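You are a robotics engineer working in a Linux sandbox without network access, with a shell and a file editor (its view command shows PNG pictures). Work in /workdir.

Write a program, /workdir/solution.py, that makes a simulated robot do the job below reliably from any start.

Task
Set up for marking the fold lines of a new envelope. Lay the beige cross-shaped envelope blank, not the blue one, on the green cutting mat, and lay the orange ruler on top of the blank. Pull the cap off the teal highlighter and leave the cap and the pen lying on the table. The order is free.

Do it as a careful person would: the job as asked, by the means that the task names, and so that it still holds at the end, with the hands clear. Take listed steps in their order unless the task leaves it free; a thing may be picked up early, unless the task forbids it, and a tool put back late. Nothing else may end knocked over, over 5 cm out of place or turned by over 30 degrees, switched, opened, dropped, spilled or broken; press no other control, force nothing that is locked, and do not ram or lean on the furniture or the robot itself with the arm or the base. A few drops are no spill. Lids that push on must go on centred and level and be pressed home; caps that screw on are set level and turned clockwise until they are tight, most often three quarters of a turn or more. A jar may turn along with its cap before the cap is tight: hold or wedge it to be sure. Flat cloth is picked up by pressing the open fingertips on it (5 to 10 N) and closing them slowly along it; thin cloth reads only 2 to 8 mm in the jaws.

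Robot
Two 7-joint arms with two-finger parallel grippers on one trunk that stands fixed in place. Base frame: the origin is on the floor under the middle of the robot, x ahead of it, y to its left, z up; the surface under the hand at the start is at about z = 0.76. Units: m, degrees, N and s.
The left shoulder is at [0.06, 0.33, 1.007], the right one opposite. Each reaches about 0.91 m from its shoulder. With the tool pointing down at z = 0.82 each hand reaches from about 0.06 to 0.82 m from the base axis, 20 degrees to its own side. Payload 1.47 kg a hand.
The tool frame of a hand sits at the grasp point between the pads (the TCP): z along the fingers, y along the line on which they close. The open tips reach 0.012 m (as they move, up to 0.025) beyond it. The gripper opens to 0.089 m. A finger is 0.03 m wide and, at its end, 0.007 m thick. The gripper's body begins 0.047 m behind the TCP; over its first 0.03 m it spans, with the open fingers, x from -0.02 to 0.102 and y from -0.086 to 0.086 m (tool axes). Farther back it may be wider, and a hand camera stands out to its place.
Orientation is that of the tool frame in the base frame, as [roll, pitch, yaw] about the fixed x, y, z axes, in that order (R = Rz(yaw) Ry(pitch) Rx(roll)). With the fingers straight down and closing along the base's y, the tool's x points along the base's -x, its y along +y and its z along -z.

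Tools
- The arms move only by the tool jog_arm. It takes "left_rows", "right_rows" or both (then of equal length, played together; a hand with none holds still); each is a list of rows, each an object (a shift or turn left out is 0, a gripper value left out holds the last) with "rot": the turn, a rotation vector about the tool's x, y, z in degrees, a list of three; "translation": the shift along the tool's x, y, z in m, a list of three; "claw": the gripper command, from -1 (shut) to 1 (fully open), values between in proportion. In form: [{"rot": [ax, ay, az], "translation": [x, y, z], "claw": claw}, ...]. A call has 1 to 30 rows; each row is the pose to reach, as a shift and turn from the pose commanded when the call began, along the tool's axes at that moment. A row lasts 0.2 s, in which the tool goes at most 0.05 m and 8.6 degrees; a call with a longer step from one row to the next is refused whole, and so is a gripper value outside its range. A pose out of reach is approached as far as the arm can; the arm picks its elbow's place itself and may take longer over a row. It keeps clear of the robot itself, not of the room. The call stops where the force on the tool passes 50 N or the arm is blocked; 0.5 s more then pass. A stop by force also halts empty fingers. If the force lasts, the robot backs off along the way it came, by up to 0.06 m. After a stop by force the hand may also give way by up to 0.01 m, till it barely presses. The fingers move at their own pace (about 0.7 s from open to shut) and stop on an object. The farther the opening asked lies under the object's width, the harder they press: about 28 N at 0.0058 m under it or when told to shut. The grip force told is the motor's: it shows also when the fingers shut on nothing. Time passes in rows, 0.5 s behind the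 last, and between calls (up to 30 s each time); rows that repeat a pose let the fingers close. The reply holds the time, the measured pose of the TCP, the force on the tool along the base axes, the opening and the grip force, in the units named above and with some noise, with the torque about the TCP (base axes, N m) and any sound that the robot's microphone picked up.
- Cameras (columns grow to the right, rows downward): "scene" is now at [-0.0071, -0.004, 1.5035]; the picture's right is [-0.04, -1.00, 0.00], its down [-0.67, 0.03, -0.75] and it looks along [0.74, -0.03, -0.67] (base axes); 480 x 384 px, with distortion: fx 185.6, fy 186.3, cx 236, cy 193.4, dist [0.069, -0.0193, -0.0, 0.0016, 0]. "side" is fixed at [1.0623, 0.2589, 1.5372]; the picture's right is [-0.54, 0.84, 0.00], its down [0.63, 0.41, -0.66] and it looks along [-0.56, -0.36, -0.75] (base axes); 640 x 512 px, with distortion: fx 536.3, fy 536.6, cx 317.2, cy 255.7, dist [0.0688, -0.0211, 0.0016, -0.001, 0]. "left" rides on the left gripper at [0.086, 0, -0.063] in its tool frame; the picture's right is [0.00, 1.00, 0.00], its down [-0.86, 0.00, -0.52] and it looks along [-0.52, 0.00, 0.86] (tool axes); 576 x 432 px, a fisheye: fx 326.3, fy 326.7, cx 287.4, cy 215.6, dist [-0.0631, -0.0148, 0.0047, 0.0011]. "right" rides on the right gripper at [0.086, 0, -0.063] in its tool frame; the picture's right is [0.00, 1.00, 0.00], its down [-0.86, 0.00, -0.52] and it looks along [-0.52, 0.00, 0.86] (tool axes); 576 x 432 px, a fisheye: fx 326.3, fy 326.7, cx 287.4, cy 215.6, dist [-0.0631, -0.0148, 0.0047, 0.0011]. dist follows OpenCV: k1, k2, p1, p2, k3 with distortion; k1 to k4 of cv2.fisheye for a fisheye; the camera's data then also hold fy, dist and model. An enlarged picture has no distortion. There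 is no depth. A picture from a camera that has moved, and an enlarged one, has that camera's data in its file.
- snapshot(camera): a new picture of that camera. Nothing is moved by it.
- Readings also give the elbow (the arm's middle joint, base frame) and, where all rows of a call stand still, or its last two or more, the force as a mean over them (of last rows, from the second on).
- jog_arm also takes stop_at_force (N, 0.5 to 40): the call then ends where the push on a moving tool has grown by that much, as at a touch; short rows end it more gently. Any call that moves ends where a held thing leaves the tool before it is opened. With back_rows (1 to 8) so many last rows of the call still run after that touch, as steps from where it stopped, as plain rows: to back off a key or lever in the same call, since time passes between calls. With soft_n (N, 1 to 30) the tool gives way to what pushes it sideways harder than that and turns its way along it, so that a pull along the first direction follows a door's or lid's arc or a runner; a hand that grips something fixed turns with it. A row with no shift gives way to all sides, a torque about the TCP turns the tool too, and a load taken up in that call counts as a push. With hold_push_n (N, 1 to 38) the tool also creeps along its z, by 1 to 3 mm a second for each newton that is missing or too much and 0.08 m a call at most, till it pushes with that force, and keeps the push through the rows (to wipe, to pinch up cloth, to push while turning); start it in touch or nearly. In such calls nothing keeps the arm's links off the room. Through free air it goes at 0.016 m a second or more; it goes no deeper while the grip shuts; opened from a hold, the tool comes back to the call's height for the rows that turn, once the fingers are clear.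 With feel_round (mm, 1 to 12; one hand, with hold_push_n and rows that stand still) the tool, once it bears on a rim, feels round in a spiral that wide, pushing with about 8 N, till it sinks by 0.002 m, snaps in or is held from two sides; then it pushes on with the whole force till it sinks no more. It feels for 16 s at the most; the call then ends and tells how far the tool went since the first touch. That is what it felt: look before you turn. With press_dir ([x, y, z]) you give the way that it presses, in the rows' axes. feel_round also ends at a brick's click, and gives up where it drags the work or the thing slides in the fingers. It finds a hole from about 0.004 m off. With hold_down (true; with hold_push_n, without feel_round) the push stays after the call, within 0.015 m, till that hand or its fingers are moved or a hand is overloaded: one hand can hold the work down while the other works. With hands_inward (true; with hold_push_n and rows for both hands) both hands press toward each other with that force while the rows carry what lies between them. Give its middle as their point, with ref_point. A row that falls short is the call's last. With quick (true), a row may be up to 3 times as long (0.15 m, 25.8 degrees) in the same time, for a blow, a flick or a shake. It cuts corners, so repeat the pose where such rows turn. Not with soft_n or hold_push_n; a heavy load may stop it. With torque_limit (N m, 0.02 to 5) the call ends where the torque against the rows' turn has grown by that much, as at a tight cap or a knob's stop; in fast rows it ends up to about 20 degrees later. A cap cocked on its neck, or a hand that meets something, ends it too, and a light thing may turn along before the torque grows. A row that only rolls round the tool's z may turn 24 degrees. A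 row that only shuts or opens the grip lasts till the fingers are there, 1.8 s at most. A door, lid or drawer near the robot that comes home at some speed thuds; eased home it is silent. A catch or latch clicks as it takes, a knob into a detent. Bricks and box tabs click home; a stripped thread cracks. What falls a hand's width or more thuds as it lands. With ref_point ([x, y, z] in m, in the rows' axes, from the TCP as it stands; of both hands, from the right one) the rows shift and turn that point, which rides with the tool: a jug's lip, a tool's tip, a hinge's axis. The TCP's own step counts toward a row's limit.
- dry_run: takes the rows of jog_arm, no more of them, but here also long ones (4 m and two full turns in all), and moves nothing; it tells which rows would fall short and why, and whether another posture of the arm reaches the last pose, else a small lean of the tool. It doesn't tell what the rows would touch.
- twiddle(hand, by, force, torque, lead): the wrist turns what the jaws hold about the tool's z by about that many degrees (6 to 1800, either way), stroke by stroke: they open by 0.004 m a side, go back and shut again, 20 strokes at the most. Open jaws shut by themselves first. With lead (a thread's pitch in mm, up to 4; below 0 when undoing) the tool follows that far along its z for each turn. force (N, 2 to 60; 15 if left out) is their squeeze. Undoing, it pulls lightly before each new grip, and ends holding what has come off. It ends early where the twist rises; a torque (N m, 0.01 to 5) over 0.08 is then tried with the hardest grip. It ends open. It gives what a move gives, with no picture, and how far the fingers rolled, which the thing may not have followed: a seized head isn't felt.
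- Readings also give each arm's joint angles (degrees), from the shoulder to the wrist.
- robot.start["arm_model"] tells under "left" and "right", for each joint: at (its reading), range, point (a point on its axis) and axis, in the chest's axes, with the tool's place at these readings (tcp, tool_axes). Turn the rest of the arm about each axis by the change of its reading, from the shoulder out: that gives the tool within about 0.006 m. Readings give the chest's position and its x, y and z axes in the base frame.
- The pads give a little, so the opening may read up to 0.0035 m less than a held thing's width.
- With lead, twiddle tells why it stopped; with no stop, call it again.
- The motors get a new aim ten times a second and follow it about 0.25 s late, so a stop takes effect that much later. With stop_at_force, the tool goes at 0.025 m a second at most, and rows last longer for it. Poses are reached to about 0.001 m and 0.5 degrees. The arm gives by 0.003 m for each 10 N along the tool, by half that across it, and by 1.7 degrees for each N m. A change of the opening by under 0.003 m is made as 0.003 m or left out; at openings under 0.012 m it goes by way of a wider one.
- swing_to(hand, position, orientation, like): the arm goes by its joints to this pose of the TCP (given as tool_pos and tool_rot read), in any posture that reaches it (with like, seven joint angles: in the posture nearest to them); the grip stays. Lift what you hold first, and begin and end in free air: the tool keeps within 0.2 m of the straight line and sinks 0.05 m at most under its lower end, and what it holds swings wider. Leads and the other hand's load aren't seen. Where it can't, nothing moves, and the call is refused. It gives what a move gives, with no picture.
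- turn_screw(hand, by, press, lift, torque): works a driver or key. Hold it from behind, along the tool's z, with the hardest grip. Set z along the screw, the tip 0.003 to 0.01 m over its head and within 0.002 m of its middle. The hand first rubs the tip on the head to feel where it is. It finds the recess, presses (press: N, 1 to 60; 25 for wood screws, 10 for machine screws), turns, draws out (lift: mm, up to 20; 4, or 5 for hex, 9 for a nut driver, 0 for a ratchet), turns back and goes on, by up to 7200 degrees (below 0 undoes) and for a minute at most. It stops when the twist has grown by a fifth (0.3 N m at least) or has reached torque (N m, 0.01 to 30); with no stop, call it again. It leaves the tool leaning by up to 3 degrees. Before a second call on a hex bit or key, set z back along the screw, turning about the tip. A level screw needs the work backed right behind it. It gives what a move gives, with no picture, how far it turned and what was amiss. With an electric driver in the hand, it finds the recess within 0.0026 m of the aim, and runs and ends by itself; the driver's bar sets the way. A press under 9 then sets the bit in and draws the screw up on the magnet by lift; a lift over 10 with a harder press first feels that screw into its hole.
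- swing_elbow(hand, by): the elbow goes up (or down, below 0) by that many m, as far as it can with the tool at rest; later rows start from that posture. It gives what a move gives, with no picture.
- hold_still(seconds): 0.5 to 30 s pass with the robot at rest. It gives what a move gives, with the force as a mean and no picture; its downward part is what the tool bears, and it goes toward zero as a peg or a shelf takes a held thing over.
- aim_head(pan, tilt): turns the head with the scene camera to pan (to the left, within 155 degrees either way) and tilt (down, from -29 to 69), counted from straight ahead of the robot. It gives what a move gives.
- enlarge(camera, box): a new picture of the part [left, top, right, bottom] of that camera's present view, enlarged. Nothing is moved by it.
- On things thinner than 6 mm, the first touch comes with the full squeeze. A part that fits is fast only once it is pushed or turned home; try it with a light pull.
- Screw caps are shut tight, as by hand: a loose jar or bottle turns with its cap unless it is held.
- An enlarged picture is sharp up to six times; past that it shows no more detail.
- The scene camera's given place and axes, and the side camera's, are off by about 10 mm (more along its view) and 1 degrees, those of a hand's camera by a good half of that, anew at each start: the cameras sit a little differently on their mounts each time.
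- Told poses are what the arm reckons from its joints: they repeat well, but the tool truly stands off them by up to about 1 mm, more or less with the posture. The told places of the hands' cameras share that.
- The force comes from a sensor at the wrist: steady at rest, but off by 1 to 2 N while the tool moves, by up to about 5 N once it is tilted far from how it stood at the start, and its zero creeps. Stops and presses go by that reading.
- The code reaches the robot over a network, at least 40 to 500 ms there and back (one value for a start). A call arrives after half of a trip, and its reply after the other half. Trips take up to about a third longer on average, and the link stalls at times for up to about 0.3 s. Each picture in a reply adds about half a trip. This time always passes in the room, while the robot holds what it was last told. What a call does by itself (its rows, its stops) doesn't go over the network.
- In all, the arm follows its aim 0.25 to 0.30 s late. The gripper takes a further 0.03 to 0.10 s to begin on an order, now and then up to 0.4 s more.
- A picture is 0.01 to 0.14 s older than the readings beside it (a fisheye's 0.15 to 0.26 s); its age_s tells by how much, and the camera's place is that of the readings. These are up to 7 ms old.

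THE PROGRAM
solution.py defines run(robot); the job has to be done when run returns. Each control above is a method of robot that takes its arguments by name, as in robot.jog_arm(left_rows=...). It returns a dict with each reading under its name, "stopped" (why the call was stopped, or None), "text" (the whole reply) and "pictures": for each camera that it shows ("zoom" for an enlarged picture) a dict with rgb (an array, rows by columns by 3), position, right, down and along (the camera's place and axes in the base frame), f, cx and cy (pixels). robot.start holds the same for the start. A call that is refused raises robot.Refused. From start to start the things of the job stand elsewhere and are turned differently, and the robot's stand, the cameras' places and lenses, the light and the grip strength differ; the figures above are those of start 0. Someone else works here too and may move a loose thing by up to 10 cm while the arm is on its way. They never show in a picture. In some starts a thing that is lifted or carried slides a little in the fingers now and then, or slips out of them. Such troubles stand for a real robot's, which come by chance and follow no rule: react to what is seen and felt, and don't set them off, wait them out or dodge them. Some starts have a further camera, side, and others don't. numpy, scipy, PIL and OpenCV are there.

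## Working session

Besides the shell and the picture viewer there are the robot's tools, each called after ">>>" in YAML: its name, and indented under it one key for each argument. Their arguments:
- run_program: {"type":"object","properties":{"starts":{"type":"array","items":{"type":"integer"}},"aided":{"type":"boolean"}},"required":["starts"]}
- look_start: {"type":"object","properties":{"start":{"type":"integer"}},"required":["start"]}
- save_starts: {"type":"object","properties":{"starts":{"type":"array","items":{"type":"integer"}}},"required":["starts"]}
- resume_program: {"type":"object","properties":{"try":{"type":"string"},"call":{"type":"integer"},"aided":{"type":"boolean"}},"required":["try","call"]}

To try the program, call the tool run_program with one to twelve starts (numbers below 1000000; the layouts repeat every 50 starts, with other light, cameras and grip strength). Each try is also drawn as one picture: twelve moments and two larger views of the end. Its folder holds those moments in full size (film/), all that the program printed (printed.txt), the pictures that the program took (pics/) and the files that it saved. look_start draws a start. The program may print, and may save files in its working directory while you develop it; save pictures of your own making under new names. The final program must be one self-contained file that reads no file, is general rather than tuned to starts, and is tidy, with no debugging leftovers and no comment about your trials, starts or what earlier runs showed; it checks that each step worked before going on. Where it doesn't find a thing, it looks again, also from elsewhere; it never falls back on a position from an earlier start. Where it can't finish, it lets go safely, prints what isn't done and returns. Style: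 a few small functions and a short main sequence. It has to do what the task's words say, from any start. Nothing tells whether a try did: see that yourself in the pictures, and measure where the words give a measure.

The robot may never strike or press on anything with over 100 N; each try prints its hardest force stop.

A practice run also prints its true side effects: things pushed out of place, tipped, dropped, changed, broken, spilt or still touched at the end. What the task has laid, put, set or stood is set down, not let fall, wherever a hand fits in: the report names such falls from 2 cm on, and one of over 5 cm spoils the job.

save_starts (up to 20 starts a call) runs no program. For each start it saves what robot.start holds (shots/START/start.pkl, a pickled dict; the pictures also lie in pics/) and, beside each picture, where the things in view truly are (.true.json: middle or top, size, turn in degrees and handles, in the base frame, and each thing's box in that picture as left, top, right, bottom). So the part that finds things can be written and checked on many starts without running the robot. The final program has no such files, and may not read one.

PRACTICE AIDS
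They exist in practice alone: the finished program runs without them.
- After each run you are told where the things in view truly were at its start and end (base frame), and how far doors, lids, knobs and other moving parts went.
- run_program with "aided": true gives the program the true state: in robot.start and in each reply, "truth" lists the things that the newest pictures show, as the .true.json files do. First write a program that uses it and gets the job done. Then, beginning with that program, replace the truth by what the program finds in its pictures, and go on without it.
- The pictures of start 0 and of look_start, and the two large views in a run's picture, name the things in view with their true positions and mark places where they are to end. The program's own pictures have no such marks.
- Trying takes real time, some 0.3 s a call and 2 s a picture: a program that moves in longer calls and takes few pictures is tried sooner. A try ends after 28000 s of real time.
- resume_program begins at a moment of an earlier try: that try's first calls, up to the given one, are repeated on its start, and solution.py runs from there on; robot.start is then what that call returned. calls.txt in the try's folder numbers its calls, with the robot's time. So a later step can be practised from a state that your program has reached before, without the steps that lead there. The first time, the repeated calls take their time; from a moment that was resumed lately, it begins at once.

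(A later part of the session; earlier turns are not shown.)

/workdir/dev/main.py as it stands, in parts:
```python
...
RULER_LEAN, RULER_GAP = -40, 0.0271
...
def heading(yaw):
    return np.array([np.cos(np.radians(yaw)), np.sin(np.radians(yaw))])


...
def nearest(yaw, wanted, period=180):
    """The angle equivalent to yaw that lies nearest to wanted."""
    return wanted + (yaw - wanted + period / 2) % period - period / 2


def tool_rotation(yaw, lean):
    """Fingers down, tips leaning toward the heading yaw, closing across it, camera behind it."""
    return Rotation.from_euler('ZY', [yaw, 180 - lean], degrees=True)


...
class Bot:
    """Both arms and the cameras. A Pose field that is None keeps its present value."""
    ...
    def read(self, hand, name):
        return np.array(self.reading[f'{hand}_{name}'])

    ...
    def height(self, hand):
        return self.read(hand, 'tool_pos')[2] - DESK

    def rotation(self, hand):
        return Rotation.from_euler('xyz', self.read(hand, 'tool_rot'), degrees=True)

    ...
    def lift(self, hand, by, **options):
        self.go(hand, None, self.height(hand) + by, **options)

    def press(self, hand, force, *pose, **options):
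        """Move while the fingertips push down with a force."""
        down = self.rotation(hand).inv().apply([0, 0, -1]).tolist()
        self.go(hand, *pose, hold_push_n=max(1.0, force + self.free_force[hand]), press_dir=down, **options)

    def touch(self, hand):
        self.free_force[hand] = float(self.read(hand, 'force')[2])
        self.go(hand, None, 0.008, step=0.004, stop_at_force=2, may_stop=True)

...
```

>>> run_program:
  starts: [0,8,24]
  aided: true

```text
start 0: the program ran to its end; ended at 271 s after 149 calls; force stops 0; side effects: none; picture: runs/016_start0/film.png
truly, at the start (base frame, m): envelope blank middle [0.504, 0.267, 0.761], its own corners [[0.375, 0.338, 0.76], [0.357, 0.254, 0.76], [0.642, 0.2, 0.765], [0.657, 0.272, 0.765]], 100% lying open; green mat top [0.5, 0.0, 0.762], turned 0.0 degrees; ruler middle [0.829, -0.095, 0.761], turned 92.0 degrees; highlighter middle [0.47, -0.23, 0.768], turned -89.0 degrees; cutting mat middle [0.5, 0.0, 0.761], turned 0.0 degrees; highlighter cap middle [0.469, -0.183, 0.769], turned 91.0 degrees; glue nozzle middle [0.783, -0.34, 0.935], turned to 0.0 degrees (shut 0.0, open 180.0); long thin paper wedge middle [0.747, 0.169, 0.76], its own corners [[0.703, 0.192, 0.76], [0.699, 0.179, 0.76], [0.794, 0.151, 0.76], [0.793, 0.155, 0.76]], 100% lying open; right table drawer middle [0.487, -0.37, 0.664], slid to 0.0 (shut 0.0, open 0.31); long wide paper wedge middle [0.76, 0.176, 0.76], its own corners [[0.716, 0.208, 0.761], [0.703, 0.194, 0.76], [0.81, 0.151, 0.761], [0.716, 0.208, 0.761]], 100% lying open; finished envelope middle [0.667, -0.441, 0.761], its own corners [[0.555, -0.406, 0.76], [0.561, -0.492, 0.76], [0.644, -0.48, 0.761], [0.639, -0.406, 0.761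]], 52% lying open; paper scrap middle [0.781, 0.172, 0.76], its own corners [[0.775, 0.176, 0.76], [0.775, 0.176, 0.76], [0.783, 0.167, 0.76], [0.783, 0.178, 0.76]], 100% lying open; paper scrap middle [0.779, 0.192, 0.76], its own corners [[0.772, 0.196, 0.76], [0.764, 0.187, 0.76], [0.79, 0.193, 0.76], [0.79, 0.193, 0.76]], 100% lying open; paper strip middle [0.781, 0.184, 0.76], its own corners [[0.753, 0.184, 0.76], [0.753, 0.184, 0.76], [0.804, 0.184, 0.76], [0.788, 0.191, 0.76]], 100% lying open; glue bottle middle [0.783, -0.34, 0.842], turned -90.0 degrees; paper strip middle [0.786, 0.216, 0.76], its own corners [[0.766, 0.233, 0.76], [0.793, 0.192, 0.76], [0.808, 0.201, 0.76], [0.777, 0.239, 0.76]], 100% lying open
truly, at the end (base frame, m): envelope blank middle [0.479, -0.002, 0.763], its own corners [[0.337, 0.042, 0.763], [0.337, -0.044, 0.763], [0.627, -0.04, 0.763], [0.628, 0.034, 0.763]], 100% lying open; green mat top [0.501, 0.001, 0.762], turned 0.0 degrees; ruler middle [0.486, -0.002, 0.764], turned 1.0 degrees; highlighter middle [0.469, -0.293, 0.768], turned -88.0 degrees; left table drawer middle [0.487, 0.37, 0.664], slid to 0.0 (shut 0.0, open 0.31); right table drawer middle [0.487, -0.37, 0.664], slid to 0.0 (shut 0.0, open 0.31); finished envelope middle [0.667, -0.441, 0.761], its own corners [[0.555, -0.406, 0.76], [0.561, -0.492, 0.76], [0.644, -0.48, 0.761], [0.639, -0.406, 0.761]], 52% lying open; highlighter cap middle [0.468, -0.183, 0.769], turned 92.0 degrees; invitation card middle [0.67, -0.59, 0.76], its own corners [[0.623, -0.536, 0.76], [0.613, -0.633, 0.76], [0.716, -0.644, 0.76], [0.727, -0.547, 0.76]], 100% lying open; letter middle [0.71, 0.5, 0.76], its own corners [[0.601, 0.543, 0.76], [0.61, 0.438, 0.76], [0.819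, 0.457, 0.76], [0.81, 0.561, 0.76]], 100% lying open
truly, parts that move: glue nozzle turns from 0 (shut) to 180 (open) degrees: 0 at the start, 0 to 0 on the way, 0 at the end; right table drawer slides from 0 (shut) to 310 (open) mm: 0 at the start, 0 to 0 on the way, 0 at the end; left table drawer slides from 0 (shut) to 310 (open) mm: 0 at the start, 0 to 0 on the way, 0 at the end; ink pad lid turns from 0 (shut) to 125 (open) degrees: -0 at the start, -0 to -0 on the way, -0 at the end

t8 m489,0,0 b500,266,-12 r812,-96,-89 p460,-224,-89
 m[14, 0]e[3, 0]  land {'l': ([-15, 24], 78, 0)} b[10, -4]e[6, -5] b[10, -4]e[6, -5]
t41 m489,-1,0 b460,133,0 r812,-96,-89 p460,-224,-89
  land {'l': ([-19, -70], 90, 0)} b[12, -4]e[5, -3] b[10, -4]e[4, -3]
t65 m489,0,0 b488,-2,1 r812,-96,-89 p460,-224,-89
  land {'r': ([35, 1], -179, -45)} r[20, -4]e[3, -5]
t87 m489,0,0 b488,-2,1 r742,-97,-89 p460,-223,-89
  land {'r': ([35, 0], -179, -35)} r[16, -12]e[0, -13]
t113 m489,0,0 b505,-1,1 r660,-96,90 p460,-224,-89
  land {'l': ([-36, 70], 271, 0)} b[8, 6]e[18, 6] b[8, 6]e[17, 6]
t132 m489,0,0 b471,2,0 r661,-96,90 p460,-224,-89
  land {'l': ([-17, -70], 90, 0)} b[12, -2]e[4, -2] b[12, -4]e[4, -3]
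t153 m489,0,0 b505,0,0 r660,-96,-90 p460,-224,-89
  land {'l': ([-35, -71], 90, 0)} b[12, -2]e[22, -2] b[12, -2]e[22, -2]
t175 m489,0,0 b470,0,0 r661,-96,90 p460,-224,-89
  land {'r': ([0, 0], -90, -40)} r[14, -4]e[0, -4] r[14, -8]e[0, -8] pinch 22s 8.2 b[10, 0]e[1, 0]
t236 m490,0,0 b476,-2,0 r476,-2,1 p460,-224,-89
  land {'l': ([-1, 49], 271, 20), 'r': ([1, -49], -269, 20)} p[8, 12]e[-2, 10] p[10, 12]e[0, 10]
t269 m490,0,0 b476,-2,0 r476,-2,1 p458,-311,-89 p458,-186,-80
All done.

start 8: the program ran to its end; ended at 174 s after 90 calls; force stops 0; side effects: none; picture: runs/016_start8/film.png
truly, at the start (base frame, m): envelope blank middle [0.404, 0.267, 0.761], its own corners [[0.275, 0.338, 0.76], [0.257, 0.254, 0.76], [0.542, 0.2, 0.765], [0.557, 0.272, 0.765]], 100% lying open; green mat top [0.4, 0.001, 0.762], turned 0.0 degrees; ruler middle [0.645, -0.133, 0.761], turned 39.0 degrees; highlighter middle [0.37, -0.23, 0.768], turned -89.0 degrees; long thin paper wedge middle [0.647, 0.169, 0.76], its own corners [[0.603, 0.192, 0.76], [0.599, 0.179, 0.76], [0.694, 0.151, 0.76], [0.693, 0.155, 0.76]], 100% lying open; long wide paper wedge middle [0.66, 0.176, 0.76], its own corners [[0.616, 0.208, 0.761], [0.603, 0.194, 0.76], [0.71, 0.151, 0.761], [0.616, 0.208, 0.761]], 100% lying open; paper scrap middle [0.679, 0.192, 0.76], its own corners [[0.672, 0.196, 0.76], [0.664, 0.187, 0.76], [0.69, 0.193, 0.76], [0.69, 0.193, 0.76]], 100% lying open; paper strip middle [0.681, 0.184, 0.76], its own corners [[0.653, 0.184, 0.76], [0.653, 0.184, 0.76], [0.704, 0.184, 0.76], [0.688, 0.191, 0.76]], 100% lying open; paper strip middle [0.686, 0.216, 0.76], its own corners [[0.666, 0.233, 0.76], [0.693, 0.192, 0.76], [0.708, 0.201, 0.76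], [0.677, 0.239, 0.76]], 100% lying open; highlighter cap middle [0.369, -0.183, 0.769], turned 91.0 degrees; paper scrap middle [0.708, 0.172, 0.76], its own corners [[0.697, 0.174, 0.76], [0.703, 0.166, 0.76], [0.703, 0.166, 0.76], [0.716, 0.174, 0.76]], 100% lying open; short paper wedge middle [0.722, 0.185, 0.76], its own corners [[0.704, 0.198, 0.76], [0.692, 0.187, 0.761], [0.746, 0.177, 0.761], [0.704, 0.198, 0.76]], 100% lying open; paper strip middle [0.729, 0.155, 0.76], its own corners [[0.712, 0.16, 0.76], [0.71, 0.151, 0.76], [0.746, 0.152, 0.76], [0.746, 0.157, 0.76]], 100% lying open; glue nozzle middle [0.683, -0.34, 0.935], turned to 0.0 degrees (shut 0.0, open 180.0); chrysanthemum spray middle [0.666, 0.276, 0.782], turned -90.0 degrees; chrysanthemum spray middle [0.687, 0.247, 0.78], turned -90.0 degrees
truly, at the end (base frame, m): envelope blank middle [0.394, -0.006, 0.763], its own corners [[0.252, 0.036, 0.763], [0.253, -0.051, 0.763], [0.543, -0.041, 0.763], [0.543, 0.033, 0.763]], 100% lying open; green mat top [0.4, 0.001, 0.762], turned 0.0 degrees; ruler middle [0.402, -0.006, 0.764], turned 1.0 degrees; highlighter middle [0.371, -0.292, 0.768], turned -90.0 degrees; finished envelope middle [0.567, -0.441, 0.761], its own corners [[0.455, -0.406, 0.76], [0.461, -0.492, 0.76], [0.544, -0.48, 0.761], [0.539, -0.406, 0.761]], 52% lying open; invitation card middle [0.57, -0.59, 0.76], its own corners [[0.523, -0.536, 0.76], [0.513, -0.633, 0.76], [0.616, -0.644, 0.76], [0.627, -0.547, 0.76]], 100% lying open; letter middle [0.61, 0.5, 0.76], its own corners [[0.501, 0.543, 0.76], [0.51, 0.438, 0.76], [0.719, 0.457, 0.76], [0.71, 0.561, 0.76]], 100% lying open; glue nozzle middle [0.683, -0.34, 0.935], turned to 0.0 degrees (shut 0.0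, open 180.0); left table drawer middle [0.387, 0.37, 0.664], slid to 0.0 (shut 0.0, open 0.31); right table drawer middle [0.387, -0.37, 0.664], slid to 0.0 (shut 0.0, open 0.31); highlighter cap middle [0.372, -0.184, 0.769], turned 91.0 degrees; blank paper label middle [0.58, -0.7, 0.76], its own corners [[0.547, -0.712, 0.76], [0.606, -0.723, 0.76], [0.612, -0.688, 0.76], [0.553, -0.678, 0.76]], 100% lying open; glue bottle middle [0.683, -0.34, 0.842], turned -90.0 degrees
truly, parts that move: glue nozzle turns from 0 (shut) to 180 (open) degrees: 0 at the start, 0 to 0 on the way, 0 at the end; right table drawer slides from 0 (shut) to 310 (open) mm: 0 at the start, 0 to 0 on the way, 0 at the end; left table drawer slides from 0 (shut) to 310 (open) mm: 0 at the start, 0 to 0 on the way, 0 at the end

t11 m411,-15,0 b421,255,-11 r663,-152,39 p382,-242,90
 m[-12, 8]e[-1, -8]  land {'l': ([-17, 24], 79, 0)} b[-12, 2]e[5, -10] b[-10, 8]e[7, -4]
t48 m411,-16,0 b377,123,-1 r663,-152,39 p382,-242,89
  land {'l': ([-21, -69], 89, 0)} b[-12, 0]e[2, -11] b[-12, 4]e[2, -7]
t72 m411,-15,-1 b410,-20,0 r663,-152,39 p382,-242,89
  land {'r': ([0, 0], -141, -40)} r[-18, 20]e[0, 1] r[-24, 16]e[-6, -3] pinch 25s 6.3 b[-6, 16]e[9, 1]
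t138 m411,-15,0 b414,-20,0 r416,-20,1 p382,-243,-89
  land {'l': ([-1, 52], 271, 20), 'r': ([1, -52], -269, 20)} p[-12, 30]e[0, 9] p[-10, 12]e[2, -9]
t171 m411,-15,0 b414,-20,0 r416,-21,1 p382,-332,-89 p387,-203,-89
All done.

start 24: the program ran to its end; ended at 334 s after 202 calls; force stops 0; side effects: none; picture: runs/016_start24/film.png
truly, at the start (base frame, m): envelope blank middle [0.454, 0.267, 0.761], its own corners [[0.325, 0.338, 0.76], [0.307, 0.254, 0.76], [0.592, 0.2, 0.765], [0.607, 0.272, 0.765]], 100% lying open; green mat top [0.45, 0.001, 0.762], turned 0.0 degrees; ruler middle [0.755, -0.266, 0.761], turned -180.0 degrees; highlighter middle [0.42, -0.23, 0.768], turned -89.0 degrees; cutting mat middle [0.45, 0.0, 0.761], turned 0.0 degrees; highlighter cap middle [0.419, -0.183, 0.769], turned 91.0 degrees; glue nozzle middle [0.733, -0.34, 0.935], turned to 0.0 degrees (shut 0.0, open 180.0); long thin paper wedge middle [0.697, 0.169, 0.76], its own corners [[0.653, 0.192, 0.76], [0.649, 0.179, 0.76], [0.744, 0.151, 0.76], [0.743, 0.155, 0.76]], 100% lying open; long wide paper wedge middle [0.71, 0.176, 0.76], its own corners [[0.666, 0.208, 0.761], [0.653, 0.194, 0.76], [0.76, 0.151, 0.761], [0.666, 0.208, 0.761]], 100% lying open; finished envelope middle [0.617, -0.441, 0.761], its own corners [[0.505, -0.406, 0.76], [0.511, -0.492, 0.76], [0.594, -0.48, 0.761], [0.589, -0.406, 0.761]], 52% lying open; glue bottle middle [0.733, -0.34, 0.842], turned -90.0 degrees; paper scrap middle [0.731, 0.172, 0.76], its own corners [[0.725, 0.176, 0.76], [0.725, 0.176, 0.76], [0.733, 0.167, 0.76], [0.733, 0.178, 0.76]], 100% lying open; paper scrap middle [0.729, 0.192, 0.76], its own corners [[0.722, 0.196, 0.76], [0.714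, 0.187, 0.76], [0.74, 0.193, 0.76], [0.74, 0.193, 0.76]], 100% lying open; paper strip middle [0.731, 0.184, 0.76], its own corners [[0.703, 0.184, 0.76], [0.703, 0.184, 0.76], [0.754, 0.184, 0.76], [0.738, 0.191, 0.76]], 100% lying open; right table drawer middle [0.437, -0.37, 0.664], slid to 0.0 (shut 0.0, open 0.31); paper strip middle [0.736, 0.216, 0.76], its own corners [[0.716, 0.233, 0.76], [0.743, 0.192, 0.76], [0.758, 0.201, 0.76], [0.727, 0.239, 0.76]], 100% lying open
truly, at the end (base frame, m): envelope blank middle [0.447, -0.004, 0.763], its own corners [[0.304, 0.038, 0.763], [0.305, -0.048, 0.763], [0.595, -0.039, 0.763], [0.595, 0.035, 0.763]], 100% lying open; green mat top [0.45, 0.0, 0.762], turned 0.0 degrees; ruler middle [0.454, 0.003, 0.764], turned -179.0 degrees; highlighter middle [0.42, -0.293, 0.768], turned -91.0 degrees; finished envelope middle [0.617, -0.441, 0.761], its own corners [[0.505, -0.406, 0.76], [0.511, -0.492, 0.76], [0.594, -0.48, 0.761], [0.589, -0.406, 0.761]], 52% lying open; right table drawer middle [0.437, -0.37, 0.664], slid to 0.0 (shut 0.0, open 0.31); left table drawer middle [0.437, 0.37, 0.664], slid to 0.0 (shut 0.0, open 0.31); invitation card middle [0.62, -0.59, 0.76], its own corners [[0.573, -0.536, 0.76], [0.563, -0.633, 0.76], [0.666, -0.644, 0.76], [0.677, -0.547, 0.76]], 100% lying open; letter middle [0.66, 0.5, 0.76], its own corners [[0.551, 0.543, 0.76], [0.56, 0.438, 0.76], [0.769, 0.457, 0.76], [0.76, 0.561, 0.76]], 100% lying open; highlighter cap middle [0.422, -0.184, 0.769], turned 90.0 degrees; glue nozzle middle [0.733, -0.34, 0.935], turned to 0.0 degrees (shut 0.0, open 180.0); blank paper label middle [0.63, -0.7, 0.76], its own corners [[0.597, -0.712, 0.76], [0.656, -0.723, 0.76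], [0.662, -0.688, 0.76], [0.603, -0.678, 0.76]], 100% lying open; glue bottle middle [0.733, -0.34, 0.842], turned -90.0 degrees
truly, parts that move: glue nozzle turns from 0 (shut) to 180 (open) degrees: 0 at the start, 0 to 0 on the way, 0 at the end; right table drawer slides from 0 (shut) to 310 (open) mm: 0 at the start, 0 to 0 on the way, 0 at the end; left table drawer slides from 0 (shut) to 310 (open) mm: 0 at the start, 0 to 0 on the way, 0 at the end; ink pad lid turns from 0 (shut) to 125 (open) degrees: -0 at the start, -0 to -0 on the way, -0 at the end

t8 m450,23,0 b462,297,-11 r756,-248,1 p418,-206,90
 m[2, -32]e[2, -10]  land {'l': ([-17, 23], 79, 0)} b[-2, -40]e[6, -10] b[0, -36]e[8, -6]
t42 m450,22,0 b417,162,-1 r756,-248,1 p418,-206,90
  land {'l': ([-19, -68], 89, 0)} b[4, -36]e[7, -9] b[2, -34]e[5, -7]
t68 m450,23,0 b450,18,1 r756,-248,1 p418,-205,90
  land {'r': ([-120, -1], -179, -40)} r[2, -10]e[3, 8] r[84, -18]e[-2, 7]Setback while laying the ruler on the blank: the ruler has moved

t86 m450,23,0 b450,18,1 r846,-255,0 p418,-205,90
  land {'r': ([30, 0], -180, -40)} r[0, -10]e[4, 8] r[0, -10]e[4, 8]Setback while laying the ruler on the blank: the fingers found no hold on the ruler

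t139 m450,23,0 b450,18,1 r849,-247,0 p418,-206,90
  land {'r': ([30, 0], -180, -40)} r[0, -12]e[5, 6] r[-2, -12]e[3, 6]Setback while laying the ruler on the blank: the fingers found no hold on the ruler

t191 m450,23,0 b450,18,1 r849,-240,1 p418,-206,90
  land {'r': ([30, 1], -179, -40)} r[0, -12]e[4, 6] r[-2, -12]e[2, 6]Setback while laying the ruler on the blank: the fingers found no hold on the ruler

t241 m450,23,0 b450,18,0 r850,-234,2 p418,-206,90
  land {'r': ([30, 1], -178, -40)} r[-2, -12]e[2, 6] r[-2, -12]e[2, 6] pinch 24s 6.6 b[6, -16]e[9, 7]
t303 m450,23,0 b454,20,1 r456,26,2 p418,-205,90
  land {'l': ([0, 50], 270, 20), 'r': ([0, -50], -270, 20)} p[0, 0]e[-2, 17] p[6, -16]e[4, 1]
t331 m450,23,0 b454,20,1 r456,26,1 p416,-293,89 p421,-167,-88
All done.
```

```bash
cd /workdir; sed -n 50,72p runs/016_start24/calls.txt | tr '\n' ';'; sed -n '/^import numpy/,$p' dev/main.py > /dev/null; cat > dev/e8.py <<'EOF'


def run(robot):
    bot = Bot(robot); h = 'right'; bot.turns[h] = (nearest(bot.turns[h][0], -180, 360), bot.turns[h][1])
    def s(tag):
        y = bot.turns[h][0]
        print(tag, round(1000 * bot.height(h), 1), bot.read(h, 'force')[2], 'M', round(bot.read(h, 'moment')[:2] @ heading(y), 2), round(1000 * bot.read(h, 'opening'), 1), bot.read(h, 'finger_force'),
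              'side', round((bot.rotation(h) * tool_rotation(0, 0)).as_euler('ZXY', degrees=True)[1], 2), 'S' if bot.reading['stopped'] else '', end=' | ')
    s('start'); print(bot.read(h, 'joint angles'))
    bot.lift(h, .005, wait=2); s('free'); bot.free_force[h] = float(bot.read(h, 'force')[2]); bot.touch(h)
    for gap in (0.057, 0.048, 0.039):
        bot.press(h, 3, gap=gap, wait=1, may_stop=True); s(gap)
        bot.lift(h, 0.003)
    print()
    for push, closer in ((4, 0), (4, 0), (4, .0006), (7, 0), (7, 0), (10, 0), (10, 0), (14, 0)):
        bot.press(h, push, gap=0.0315, wait=3, may_stop=True); s(push)
        bot.press(h, push, gap=RULER_GAP - closer, wait=1, may_stop=True); s('c'); print()
EOF
cat dev/main.py dev/e8.py > solution.py
```

```text
50 88.0 s enlarge;51 92.9 s jog_arm;52 95.3 s jog_arm;53 95.5 s snapshot;54 97.3 s jog_arm;55 99.4 s jog_arm;56 99.6 s snapshot;57 101.0 s jog_arm;58 102.8 s jog_arm;59 104.0 s jog_arm;60 105.1 s jog_arm;61 106.4 s jog_arm;62 107.4 s jog_arm;63 109.0 s jog_arm;64 110.2 s jog_arm;65 111.8 s jog_arm;66 113.0 s jog_arm;67 114.5 s jog_arm;68 116.3 s jog_arm;69 117.9 s jog_arm;70 119.1 s jog_arm;71 120.8 s jog_arm;72 122.0 s jog_arm;
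```

```bash
cd /workdir; cat dev/main.py
```

```text
"""Lay the envelope blank on the cutting mat, the ruler on the blank, and uncap the highlighter.

Each round parks the arms, surveys the desk and does one action for the first step that is still
open. Places are (x, y) in the base frame, heights count from the desk, angles are in degrees.
"""
from collections import Counter, namedtuple

import cv2
import numpy as np
from scipy.spatial.transform import Rotation

DESK = 0.76
SIDES = {'left': 1, 'right': -1}
SHOULDERS = {hand: np.array([0.06, 0.33 * side]) for hand, side in SIDES.items()}
WRIST = 0.247           # from the TCP back to the wrist
REACH = 0.67            # farthest level distance of the wrist from the shoulder
FULL_GAP = 0.0887
PARK_JOINTS = [-27, -28, 0, 137, 0, 70, -27]
HIGH, HOVER, LOW = 0.25, 0.10, 0.042
RULER_LEAN, RULER_GAP = -40, 0.0271
ATTEMPTS = 8

CELL = 0.002
GRID = np.stack(np.meshgrid(np.arange(0.10, 1.16, CELL), np.arange(-0.70, 0.76, CELL), indexing='ij'), -1)

Thing = namedtuple('Thing', 'kind mask centre yaw length width')
Scene = namedtuple('Scene', 'mat blank ruler pen clutter')
Pose = namedtuple('Pose', 'place height yaw lean gap', defaults=[None] * 5)
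norm = np.linalg.norm


class Setback(Exception):
    """An action did not go as planned; the desk has to be surveyed again."""


def check(condition, complaint):
    if not condition:
        raise Setback(complaint)


# ---------------------------------------------------------------- geometry

def heading(yaw):
    return np.array([np.cos(np.radians(yaw)), np.sin(np.radians(yaw))])


def bearing(vector):
    return np.degrees(np.arctan2(vector[1], vector[0]))


def nearest(yaw, wanted, period=180):
    """The angle equivalent to yaw that lies nearest to wanted."""
    return wanted + (yaw - wanted + period / 2) % period - period / 2


def tool_rotation(yaw, lean):
    """Fingers down, tips leaning toward the heading yaw, closing across it, camera behind it."""
    return Rotation.from_euler('ZY', [yaw, 180 - lean], degrees=True)


def wrist_yaw(hand, place, yaw):
    """The winding of a heading that keeps the last joint off its limits."""
    return nearest(yaw, bearing(place - SHOULDERS[hand]) + 180 * SIDES[hand], 360)


def wrist_reach(hand, place, yaw, lean):
    return norm(place - WRIST * np.sin(np.radians(lean)) * heading(yaw) - SHOULDERS[hand])


def inside(thing, margin=0.0):
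    """The grid cells within a thing's bounding rectangle."""
    offset = GRID - thing.centre
    return ((np.abs(offset @ heading(thing.yaw)) < thing.length / 2 + margin)
            & (np.abs(offset @ heading(thing.yaw + 90)) < thing.width / 2 + margin))


def clearance(mask):
    """A function that tells how far the nearest of some places is from the mask."""
    distance = cv2.distanceTransform(np.uint8(~mask), cv2.DIST_L2, 5) * CELL

    def least(places):
        cells = np.clip((np.array(places) - GRID[0, 0]) / CELL, 0, np.array(mask.shape) - 1).astype(int)
        return distance[cells[:, 0], cells[:, 1]].min()
    return least


# ---------------------------------------------------------------- vision

def project(picture, points):
    """Pixel places of base-frame points; far outside the picture where the lens cannot see."""
    offset = points - picture['position']
    x, y, z = (offset @ picture[axis] for axis in ('right', 'down', 'along'))
    k = list(picture.get('dist', [])) + [0.0] * 5
    radius = np.hypot(x, y) + 1e-9
    angle = np.arctan2(radius, z)
    if picture.get('model') == 'fisheye':
        spread = angle * np.polyval([k[3], k[2], k[1], k[0], 1], angle ** 2)
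    else:
        tangent = np.tan(np.minimum(angle, 1.0))
        spread = tangent * np.polyval([k[4], k[1], k[0], 1], tangent ** 2)
    column = picture['cx'] + picture['f'] * x * spread / radius
    row = picture['cy'] + picture.get('fy', picture['f']) * y * spread / radius
    return np.float32(np.where(angle < 0.95, [column, row], -1e4))


class View:
    """A picture laid onto the desk's grid and sorted by colour. gap is a hand camera's finger gap."""

    def __init__(self, picture, gap=None, height=0.002):
        column, row = project(picture, np.dstack([GRID, np.full(GRID.shape[:2], DESK + height)]))
        rows, columns = picture['rgb'].shape[:2]
        self.seen = (column > 1) & (column < columns - 2) & (row > 1) & (row < rows - 2)
        if gap is not None:
            ahead, aside = (row - picture['cy']) / picture['f'], np.abs(column - picture['cx']) / picture['f']
            self.seen &= (ahead < 0.06) | ((ahead < 0.5) & (aside < 4 * gap - 0.03))
        rgb = cv2.remap(cv2.GaussianBlur(np.float32(picture['rgb']), (0, 0), 0.7), column, row, cv2.INTER_LINEAR) + 4
        red, blue = np.log(rgb[..., 0] / rgb[..., 1]), np.log(rgb[..., 2] / rgb[..., 1])
        self.red, self.blue = red, blue
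        level = rgb.max(-1)
        self.bright = self.seen & (level > 75)
        lit = self.seen & (level > 55) & (level > 0.45 * cv2.dilate(level, np.ones((9, 9))))
        green = self.seen & (red < -0.4) & (blue > -0.6) & (blue < 0.25) & (level > 25)
        self.colours = {
            'mat': green,
            'pen': green,
            'ruler': lit & (red > 0.35) & (red + blue < 0.0),
            'blank': lit & (red > 0.0) & (red < 0.35) & (red + blue < -0.03) & (blue > -0.7)}


def morph(mask, operation, size):
    disc = cv2.getStructuringElement(cv2.MORPH_ELLIPSE, (int(size / CELL) | 1,) * 2)
    return cv2.morphologyEx(np.uint8(mask), operation, disc) > 0


def area(mask):
    return mask.sum() * CELL ** 2


def blobs(mask, least_area, closing=0.006, opening=0.01):
    """The cleaned, connected parts of a mask, largest first."""
    mask = morph(morph(mask, cv2.MORPH_CLOSE, closing), cv2.MORPH_OPEN, opening)
    count, labels, stats, _ = cv2.connectedComponentsWithStats(np.uint8(mask))
    large = [i for i in range(1, count) if stats[i, cv2.CC_STAT_AREA] * CELL ** 2 > least_area]
    return sorted((labels == i for i in large), key=area, reverse=True)


def outline(kind, mask):
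    """A thing with the rectangle round its mask: the smallest for the mat, else on its main axis."""
    points = GRID[mask]
    if kind == 'mat':
        _, (first, second), yaw = cv2.minAreaRect(np.float32(points))
        yaw += 90 * (second > first)
    else:
        yaw = bearing(np.linalg.eigh(np.cov(points.T))[1][:, 1])
    axes = np.array([heading(yaw), heading(yaw + 90)])
    low, high = (points @ axes.T).min(0), (points @ axes.T).max(0)
    return Thing(kind, mask, (low + high) / 2 @ axes, nearest(yaw, 0), *(high - low))


def find_mat(view):
    """The green pieces that together make a rectangle; the blank may hide all but its corners."""
    mat = None
    for piece in blobs(view.colours['mat'], 8e-4):
        joined = outline('mat', piece | mat.mask if mat else piece)
        if joined.length < 0.33 and joined.width < 0.25:
            mat = joined
    return mat if mat and mat.length > 0.27 and mat.width > 0.19 else None


def find_blank(view):
    """The large beige shape that is far from filling its bounding rectangle."""
    for piece in blobs(view.colours['blank'] | view.colours['ruler'], 0.025, closing=0.012, opening=0.04):
        blank = outline('blank', piece)
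        filling = area(piece) / (blank.length * blank.width)
        if 0.24 < blank.length < 0.35 and 0.18 < blank.width < 0.27 and 0.45 < filling < 0.72:
            return blank


def find_ruler(view):
    """The long straight strip that is a deeper orange than a wooden floor."""
    for piece in blobs(view.colours['ruler'], 0.003):
        ruler = outline('ruler', piece)
        if 0.2 < ruler.length < 0.35 and 0.018 < ruler.width < 0.06 and np.median(view.red[piece]) > 0.47:
            return ruler


def find_pen(view):
    """The teal parts, which are bluer than the mat: one with the cap on, two with it off."""
    green = view.colours['pen']
    if not green.any():
        return None
    teal = green & (view.blue > min(np.median(view.blue[green]) + 0.11, -0.1))
    parts = [outline('pen', piece) for piece in blobs(teal, 4e-4, closing=0.008, opening=0.012)]
    parts = [part for part in parts if part.length < 0.16 and 0.015 < part.width < 0.05]
    if parts and parts[0].length > 0.055:
        return [part for part in parts if norm(part.centre - parts[0].centre) < 0.22]


def track(view, thing):
    """How far a thing lies, in a hand camera's view, from where the survey placed it."""
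    evidence = view.seen * np.where(view.colours[thing.kind], 1, -1)
    for cover in {'mat': ['blank', 'ruler'], 'blank': ['ruler']}.get(thing.kind, []):
        evidence[view.colours[cover]] = 0
    reach = int(0.12 / CELL)
    rim = morph(thing.mask, cv2.MORPH_DILATE, 0.024)
    left, top, wide, tall = cv2.boundingRect(np.uint8(rim))
    model = np.float32(2 * thing.mask - 1 * rim)[top:top + tall, left:left + wide]
    window = np.pad(np.float32(evidence), reach)[top:top + tall + 2 * reach, left:left + wide + 2 * reach]
    score = cv2.GaussianBlur(cv2.matchTemplate(window, model, cv2.TM_CCORR), (0, 0), 2)
    steps = np.moveaxis(np.indices(score.shape), 0, -1) - reach
    i, j = np.unravel_index(np.argmax(score - 0.05 * (steps ** 2).sum(-1)), score.shape)
    found = window[i:i + tall, j:j + wide][model > 0]
    check(area(found > 0) > max(5e-4, area(found < 0)), f'the {thing.kind} is not under the hand')
    return steps[i, j] * CELL


# ---------------------------------------------------------------- the robot

class Bot:
    """Both arms and the cameras. A Pose field that is None keeps its present value."""

    def __init__(self, robot):
        self.robot, self.reading = robot, robot.start
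        self.turns = {hand: (0.0, 0.0) for hand in SIDES}
        self.free_force = dict.fromkeys(SIDES, 0.0)
        for hand in SIDES:
            self.turns[hand] = self.measured_turn(hand)

    def read(self, hand, name):
        return np.array(self.reading[f'{hand}_{name}'])

    def place(self, hand):
        return self.read(hand, 'tool_pos')[:2]

    def height(self, hand):
        return self.read(hand, 'tool_pos')[2] - DESK

    def rotation(self, hand):
        return Rotation.from_euler('xyz', self.read(hand, 'tool_rot'), degrees=True)

    def measured_turn(self, hand):
        yaw, _, pitch = (self.rotation(hand) * tool_rotation(0, 0)).as_euler('ZXY', degrees=True)
        return nearest(yaw, self.turns[hand][0], 360), -pitch

    def row(self, hand, state, gap):
        """The jog row that leads to a state (x, y, height, yaw, lean)."""
        back = self.rotation(hand).inv()
        row = {'translation': back.apply(state[:3] + [0, 0, DESK] - self.read(hand, 'tool_pos')).tolist(),
               'rot': (back * tool_rotation(*state[3:])).as_rotvec(degrees=True).tolist()}
        if gap is not None:
            row['claw'] = 2 * gap / FULL_GAP - 1
        return row

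    def move(self, goals, step=0.04, turn=7.0, wait=0, may_stop=False, **options):
        """Move hands along straight lines to their Poses, at most step and turn in a row."""
        paths = {}
        for hand, goal in goals.items():
            now = (self.place(hand), self.height(hand), *self.turns[hand])
            paths[hand] = np.hstack(now), np.hstack([old if new is None else new for old, new in zip(now, goal)])
        count = max(1, *(int(np.ceil(max(norm((b - a)[:3]) / step, norm((b - a)[3:]) / turn))) for a, b in paths.values()))
        shares = np.minimum(np.arange(1, count + wait + 1) / count, 1)
        for first in range(0, len(shares), 22):
            states = {hand: a + np.outer(shares[first:first + 22], b - a) for hand, (a, b) in paths.items()}
            rows = {f'{hand}_rows': [self.row(hand, state, goals[hand].gap) for state in states[hand]] for hand in goals}
            self.reading = self.robot.jog_arm(**rows, **options)
            short = False
            for hand in goals:
                self.turns[hand] = tuple(states[hand][-1, 3:])
                if (norm(np.subtract(self.measured_turn(hand), self.turns[hand])) > 3
                        or norm(self.place(hand) - states[hand][-1, :2]) > 0.012):
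                    self.turns[hand], short = self.measured_turn(hand), True
            if self.reading['stopped'] or short:
                return check(may_stop, self.reading['stopped'] or 'an arm fell short')

    def go(self, hand, *pose, gap=None, **options):
        self.move({hand: Pose(*pose, gap=gap)}, **options)

    def lift(self, hand, by, **options):
        self.go(hand, None, self.height(hand) + by, **options)

    def press(self, hand, force, *pose, **options):
        """Move while the fingertips push down with a force."""
        down = self.rotation(hand).inv().apply([0, 0, -1]).tolist()
        self.go(hand, *pose, hold_push_n=max(1.0, force + self.free_force[hand]), press_dir=down, **options)

    def touch(self, hand):
        self.free_force[hand] = float(self.read(hand, 'force')[2])
        self.go(hand, None, 0.008, step=0.004, stop_at_force=2, may_stop=True)

    def grips(self, hand):
        return self.read(hand, 'finger_force') > 3 and self.read(hand, 'opening') > 0.01

    def hand_view(self, hand, height=0.002):
        picture = self.robot.snapshot(camera=hand)['pictures'][hand]
        return View(picture, self.read(hand, 'opening'), height)

    def head_view(self):
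        return View(self.robot.enlarge(camera='scene', box=[100, 90, 380, 290])['pictures']['zoom'])

    def locate(self, hands, thing):
        height = 0.008 if thing.kind == 'pen' else 0.002
        return np.mean([track(self.hand_view(hand, height), thing) for hand in hands], axis=0)

    def land(self, thing, goals):
        """Set the fingertips down at Poses planned for a thing; return how far off the plan it lay."""
        for height in (HIGH, HOVER):
            self.move({hand: goal._replace(height=height) for hand, goal in goals.items()})
        shift = self.locate(goals, thing)
        check(norm(shift) < 0.045, f'the {thing.kind} has moved')
        self.move({hand: Pose(goal.place + shift, LOW) for hand, goal in goals.items()}, step=0.02)
        for hand in goals:
            self.touch(hand)
            check(0.012 < self.height(hand) < 0.037, f'the fingers did not land by the {thing.kind}')
        return shift

    def confirm(self, hand, thing, shift):
        check(norm(self.locate([hand], thing) - shift) < 0.02, f'the {thing.kind} has moved')

    def let_go(self, hands):
        """Set down what the hands hold, open them and raise them."""
        for hand in hands:
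            if self.grips(hand) and self.height(hand) > 0.033:
                self.touch(hand)
        self.move({hand: Pose(height=self.height(hand) + 0.001, gap=max(0.044, min(self.read(hand, 'opening'), FULL_GAP)))
                   for hand in hands}, may_stop=True)
        self.move({hand: Pose(height=HIGH) for hand in hands}, step=0.03, may_stop=True)

    def park(self):
        """Let go and take both arms out of the head's view, elbows up."""
        low = [hand for hand in SIDES if self.height(hand) < HIGH - 0.05]
        if low:
            self.let_go(low)
        self.move({hand: Pose((0.36, 0.48 * side), HIGH, 180 * side, 0) for hand, side in SIDES.items()}, may_stop=True)
        for hand, side in SIDES.items():
            if np.abs(self.read(hand, 'joint angles') - PARK_JOINTS).max() > 25:
                self.reading = self.robot.swing_to(hand=hand, position=[0.36, 0.48 * side, DESK + HIGH],
                                                   orientation=[180, 0, 0], like=PARK_JOINTS)
                self.turns[hand] = (180.0 * side, 0.0)

    def views(self):
        """Views of the desk from one place after another, the best first."""
        for pan, tilt in ((0, 52), (-20, 50), (20, 50), (0, 64)):
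            self.robot.aim_head(pan=pan, tilt=tilt)
            yield self.head_view()
        for hand, side in SIDES.items():
            self.go(hand, (0.45, 0.15 * side), 0.42, 180 * side, -35, gap=FULL_GAP, may_stop=True)
            view = self.hand_view(hand)
            self.park()
            yield view


def survey(bot):
    """Find the things of the job, looking from elsewhere for any that is missing."""
    bot.park()
    found, clutter = [None] * 4, None
    for view in bot.views():
        found = [old or find(view) for old, find in zip(found, (find_mat, find_blank, find_ruler, find_pen))]
        if clutter is None:
            clutter = morph(morph(view.bright, cv2.MORPH_CLOSE, 0.008), cv2.MORPH_OPEN, 0.024)
        if all(found):
            break
    for thing in found[:3] + (found[3] or []):
        if thing:
            clutter &= ~inside(thing, 0.008)
    return Scene(*found, clutter)


# ---------------------------------------------------------------- the blank

def blank_done(scene):
    if not (scene.mat and scene.blank):
        return False
    slack = 2.5 if ruler_done(scene) else 1
    return (norm(scene.blank.centre - scene.mat.centre) < 0.012 * slack
            and abs(nearest(scene.blank.yaw - scene.mat.yaw, 0)) < 6 * slack)


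def panel(blank):
    """The middle of the panel where the blank's flaps cross."""
    depth = cv2.distanceTransform(np.uint8(blank.mask), cv2.DIST_L2, 5)
    return GRID[depth > depth.max() - 1].mean(0)


def carried(place, blank, centre, yaw):
    """Where a place on the blank comes to lie when the blank has this centre and yaw."""
    offset = place - blank.centre
    return centre + norm(offset) * heading(bearing(offset) + yaw - blank.yaw)


def climb_mat(bot, hand, blank, mat, outward):
    """Slide the blank up to the mat, bow it so that its flap clears the edge, and push it on."""
    yaw = nearest(blank.yaw + 90, outward)
    place = panel(blank) + 0.02 * heading(yaw)
    yaw = wrist_yaw(hand, place, yaw)
    outward = nearest(outward, yaw)
    bot.go(hand, place, HIGH, yaw, -30, gap=0.08)
    centre = mat.centre + bot.locate([hand], mat)
    bot.confirm(hand, blank, bot.land(blank, {hand: Pose(place, None, yaw, 0, 0.08)}))
    centre += ((mat.width + blank.width) / 2 + 0.02) * heading(outward) - 0.03 * heading(mat.yaw)
    start = carried(place, blank, centre, blank.yaw + outward - yaw)
    bot.press(hand, 4, start, None, outward, step=0.01, turn=3)
    bot.press(hand, 8, wait=1)
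    bot.press(hand, 8, gap=0.076, wait=1)
    bot.press(hand, 8, start - 0.05 * heading(outward), step=0.01)
    bot.press(hand, 4, gap=0.08, wait=1)
    bot.robot.aim_head(pan=0, tilt=52)
    if area(bot.head_view().colours['blank'] & inside(mat, -0.005)) < 3e-4:
        bot.press(hand, 4, start, step=0.01)
        raise Setback('the blank caught on the edge of the mat')
    bot.press(hand, 4, start - 0.115 * heading(outward), step=0.008)


def centre_blank(bot, hand, blank, mat, outward):
    """Draw the blank to the mat's middle by the side flap that lies farther on the mat."""
    yaw = nearest(blank.yaw + 90, outward)
    place = panel(blank) - 0.07 * heading(yaw)
    yaw = wrist_yaw(hand, place, yaw)
    turn = nearest(mat.yaw - blank.yaw, 0)
    shift = bot.land(blank, {hand: Pose(place, None, yaw, 0, 0.044)})
    bot.confirm(hand, blank, shift)
    bot.press(hand, 3, carried(place, blank, mat.centre, blank.yaw + turn) + shift, None, yaw + turn, step=0.01, turn=3)


def lay_blank(bot, scene, attempt):
    blank, mat = scene.blank, scene.mat
    check(blank and mat, 'the blank or the mat was not found')
    hand = 'left' if blank.centre[1] > mat.centre[1] - 0.06 else 'right'
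    outward = nearest(mat.yaw + 90, bearing(blank.centre - mat.centre))
    flap = panel(blank) - 0.07 * heading(nearest(blank.yaw + 90, outward))
    on_mat = clearance(~inside(mat))([flap]) > 0.025
    (centre_blank if on_mat else climb_mat)(bot, hand, blank, mat, outward)


# ---------------------------------------------------------------- the ruler

def ruler_done(scene):
    if not (scene.ruler and scene.blank):
        return False
    offset = scene.ruler.centre - scene.blank.centre
    return (abs(offset @ heading(scene.blank.yaw)) < 0.03 and abs(offset @ heading(scene.blank.yaw + 90)) < 0.025
            and abs(nearest(scene.ruler.yaw - scene.blank.yaw, 0)) < 10)


def choose_pose(scene, across, leans, gap):
    """The reachable hand and Pose along or across the ruler nearest its middle and clear of clutter."""
    ruler, room, options = scene.ruler, clearance(scene.clutter), []
    for hand in SIDES:
        for yaw in ruler.yaw + 90 * across + np.array([0, 180]):
            for lean in leans:
                for offset in np.arange(-4, 5) * 0.03:
                    place = ruler.centre + offset * heading(ruler.yaw) - 0.035 * across * heading(yaw)
                    reach = wrist_reach(hand, place, yaw, lean)
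                    squeeze = 0.09 - room([place + back * heading(yaw) for back in (-0.02, 0.03, 0.08)])
                    facing = abs(nearest(yaw - bearing(SHOULDERS[hand] - place), 0, 360))
                    if 0.25 < reach < REACH and facing < 125:
                        cost = 10 * max(squeeze, 0) + abs(offset) + 0.1 * reach - 1e-3 * lean
                        options.append((cost, hand, Pose(place, None, wrist_yaw(hand, place, yaw), lean, gap)))
    return min(options, key=lambda option: option[0])[1:] if options else None


def hook_ruler(bot, scene):
    """Rake a ruler that is too far to grip toward the robot with both fingertips."""
    choice = choose_pose(scene, True, (-35, -45, -55), 0.07)
    check(choice, 'the ruler is out of reach')
    hand, pose = choice
    bot.land(scene.ruler, {hand: pose})
    bot.press(hand, 3.5, bot.place(hand) + 0.10 * heading(pose.yaw), step=0.012)


def pinch_ruler(bot, hand):
    """Take the ruler by its thin edges. The grip must be light, or the pads ride up its bevels."""
    for gap in (0.057, 0.048, 0.039):
        bot.press(hand, 3, gap=gap, wait=1, may_stop=True)
        bot.lift(hand, 0.003)
    for closer in (0, 0, 0.0003, 0, 0.0006, -0.0003, 0.0003, 0.001):
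        bot.press(hand, 4, gap=0.0315, wait=3, may_stop=True)
        bot.press(hand, 4, gap=RULER_GAP - closer, wait=1, may_stop=True)
        if bot.read(hand, 'finger_force') > 3.5:
            return
    raise Setback('the fingers found no hold on the ruler')


def lay_ruler(bot, scene, attempt):
    ruler, blank = scene.ruler, scene.blank
    check(ruler and blank, 'the ruler or the blank was not found')
    choice = choose_pose(scene, False, (RULER_LEAN,), 0.066)
    if not choice:
        return hook_ruler(bot, scene)
    hand, pose = choice
    offset = (pose.place - ruler.centre) @ heading(pose.yaw)
    shift = bot.land(ruler, {hand: pose})
    bot.confirm(hand, ruler, shift)
    pinch_ruler(bot, hand)
    balanced = abs(offset) < 0.04
    bot.lift(hand, 0.022 if balanced else 0.008, step=0.005)
    check(bot.grips(hand), 'the ruler slipped out')
    if balanced:
        yaw = nearest(blank.yaw, 180 * SIDES[hand])
        goal = blank.centre + offset * heading(yaw)
        bot.go(hand, goal + shift, step=0.02)
        bot.go(hand, None, None, yaw, turn=4)
        bot.go(hand, goal + bot.locate([hand], blank), step=0.01)
    else:
        bot.go(hand, bot.place(hand) + 0.08 * heading(bearing(blank.centre - ruler.centre)), step=0.015)
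    check(bot.grips(hand), 'the ruler slipped out')
    bot.touch(hand)


# ---------------------------------------------------------------- the highlighter

def cap_done(scene):
    return bool(scene.pen) and len(scene.pen) > 1


def pull_cap(bot, scene, attempt):
    """Grip the highlighter at both ends where it lies and draw one hand away along the desk."""
    check(scene.pen, 'the highlighter was not found')
    pen = scene.pen[0]
    yaw = nearest(pen.yaw, 90)
    depth = (0.011, 0.018, 0.004)[attempt % 3]
    outward = {hand: side * heading(yaw) for hand, side in SIDES.items()}
    places = {hand: pen.centre + (pen.length / 2 - depth) * outward[hand] for hand in SIDES}
    bot.land(pen, {hand: Pose(places[hand], None, wrist_yaw(hand, places[hand], bearing(-outward[hand])), 20, 0.062)
                   for hand in SIDES})
    bot.move({hand: Pose(height=bot.height(hand) + 0.004) for hand in SIDES})
    bot.move({hand: Pose(gap=0.0) for hand in SIDES})
    check(all(map(bot.grips, SIDES)), 'a hand missed the highlighter')
    room = clearance(scene.clutter | (inside(scene.mat) if scene.mat else False))
    puller = max(SIDES, key=lambda hand: room([places[hand] + 0.07 * outward[hand]]))
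    for distance, step in ((0.012, 0.002), (0.05, 0.008)):
        bot.go(puller, bot.place(puller) + distance * outward[puller], step=step)
    check(all(map(bot.grips, SIDES)), 'the highlighter slipped out')


# ---------------------------------------------------------------- the job

STEPS = {'laying the blank on the mat': (blank_done, lay_blank),
         'laying the ruler on the blank': (ruler_done, lay_ruler),
         'pulling the cap off the highlighter': (cap_done, pull_cap)}


def run(robot):
    bot, attempts = Bot(robot), Counter()
    while True:
        scene = survey(bot)
        undone = [name for name, (done, _) in STEPS.items() if not done(scene)]
        name = next((name for name in undone if attempts[name] < ATTEMPTS), None)
        if name is None:
            print('Not done: ' + '; '.join(undone) if undone else 'All done.')
            return
        try:
            STEPS[name][1](bot, scene, attempts[name])
        except (Setback, robot.Refused) as reason:
            print(f'Setback while {name}: {reason}')
        attempts[name] += 1
```

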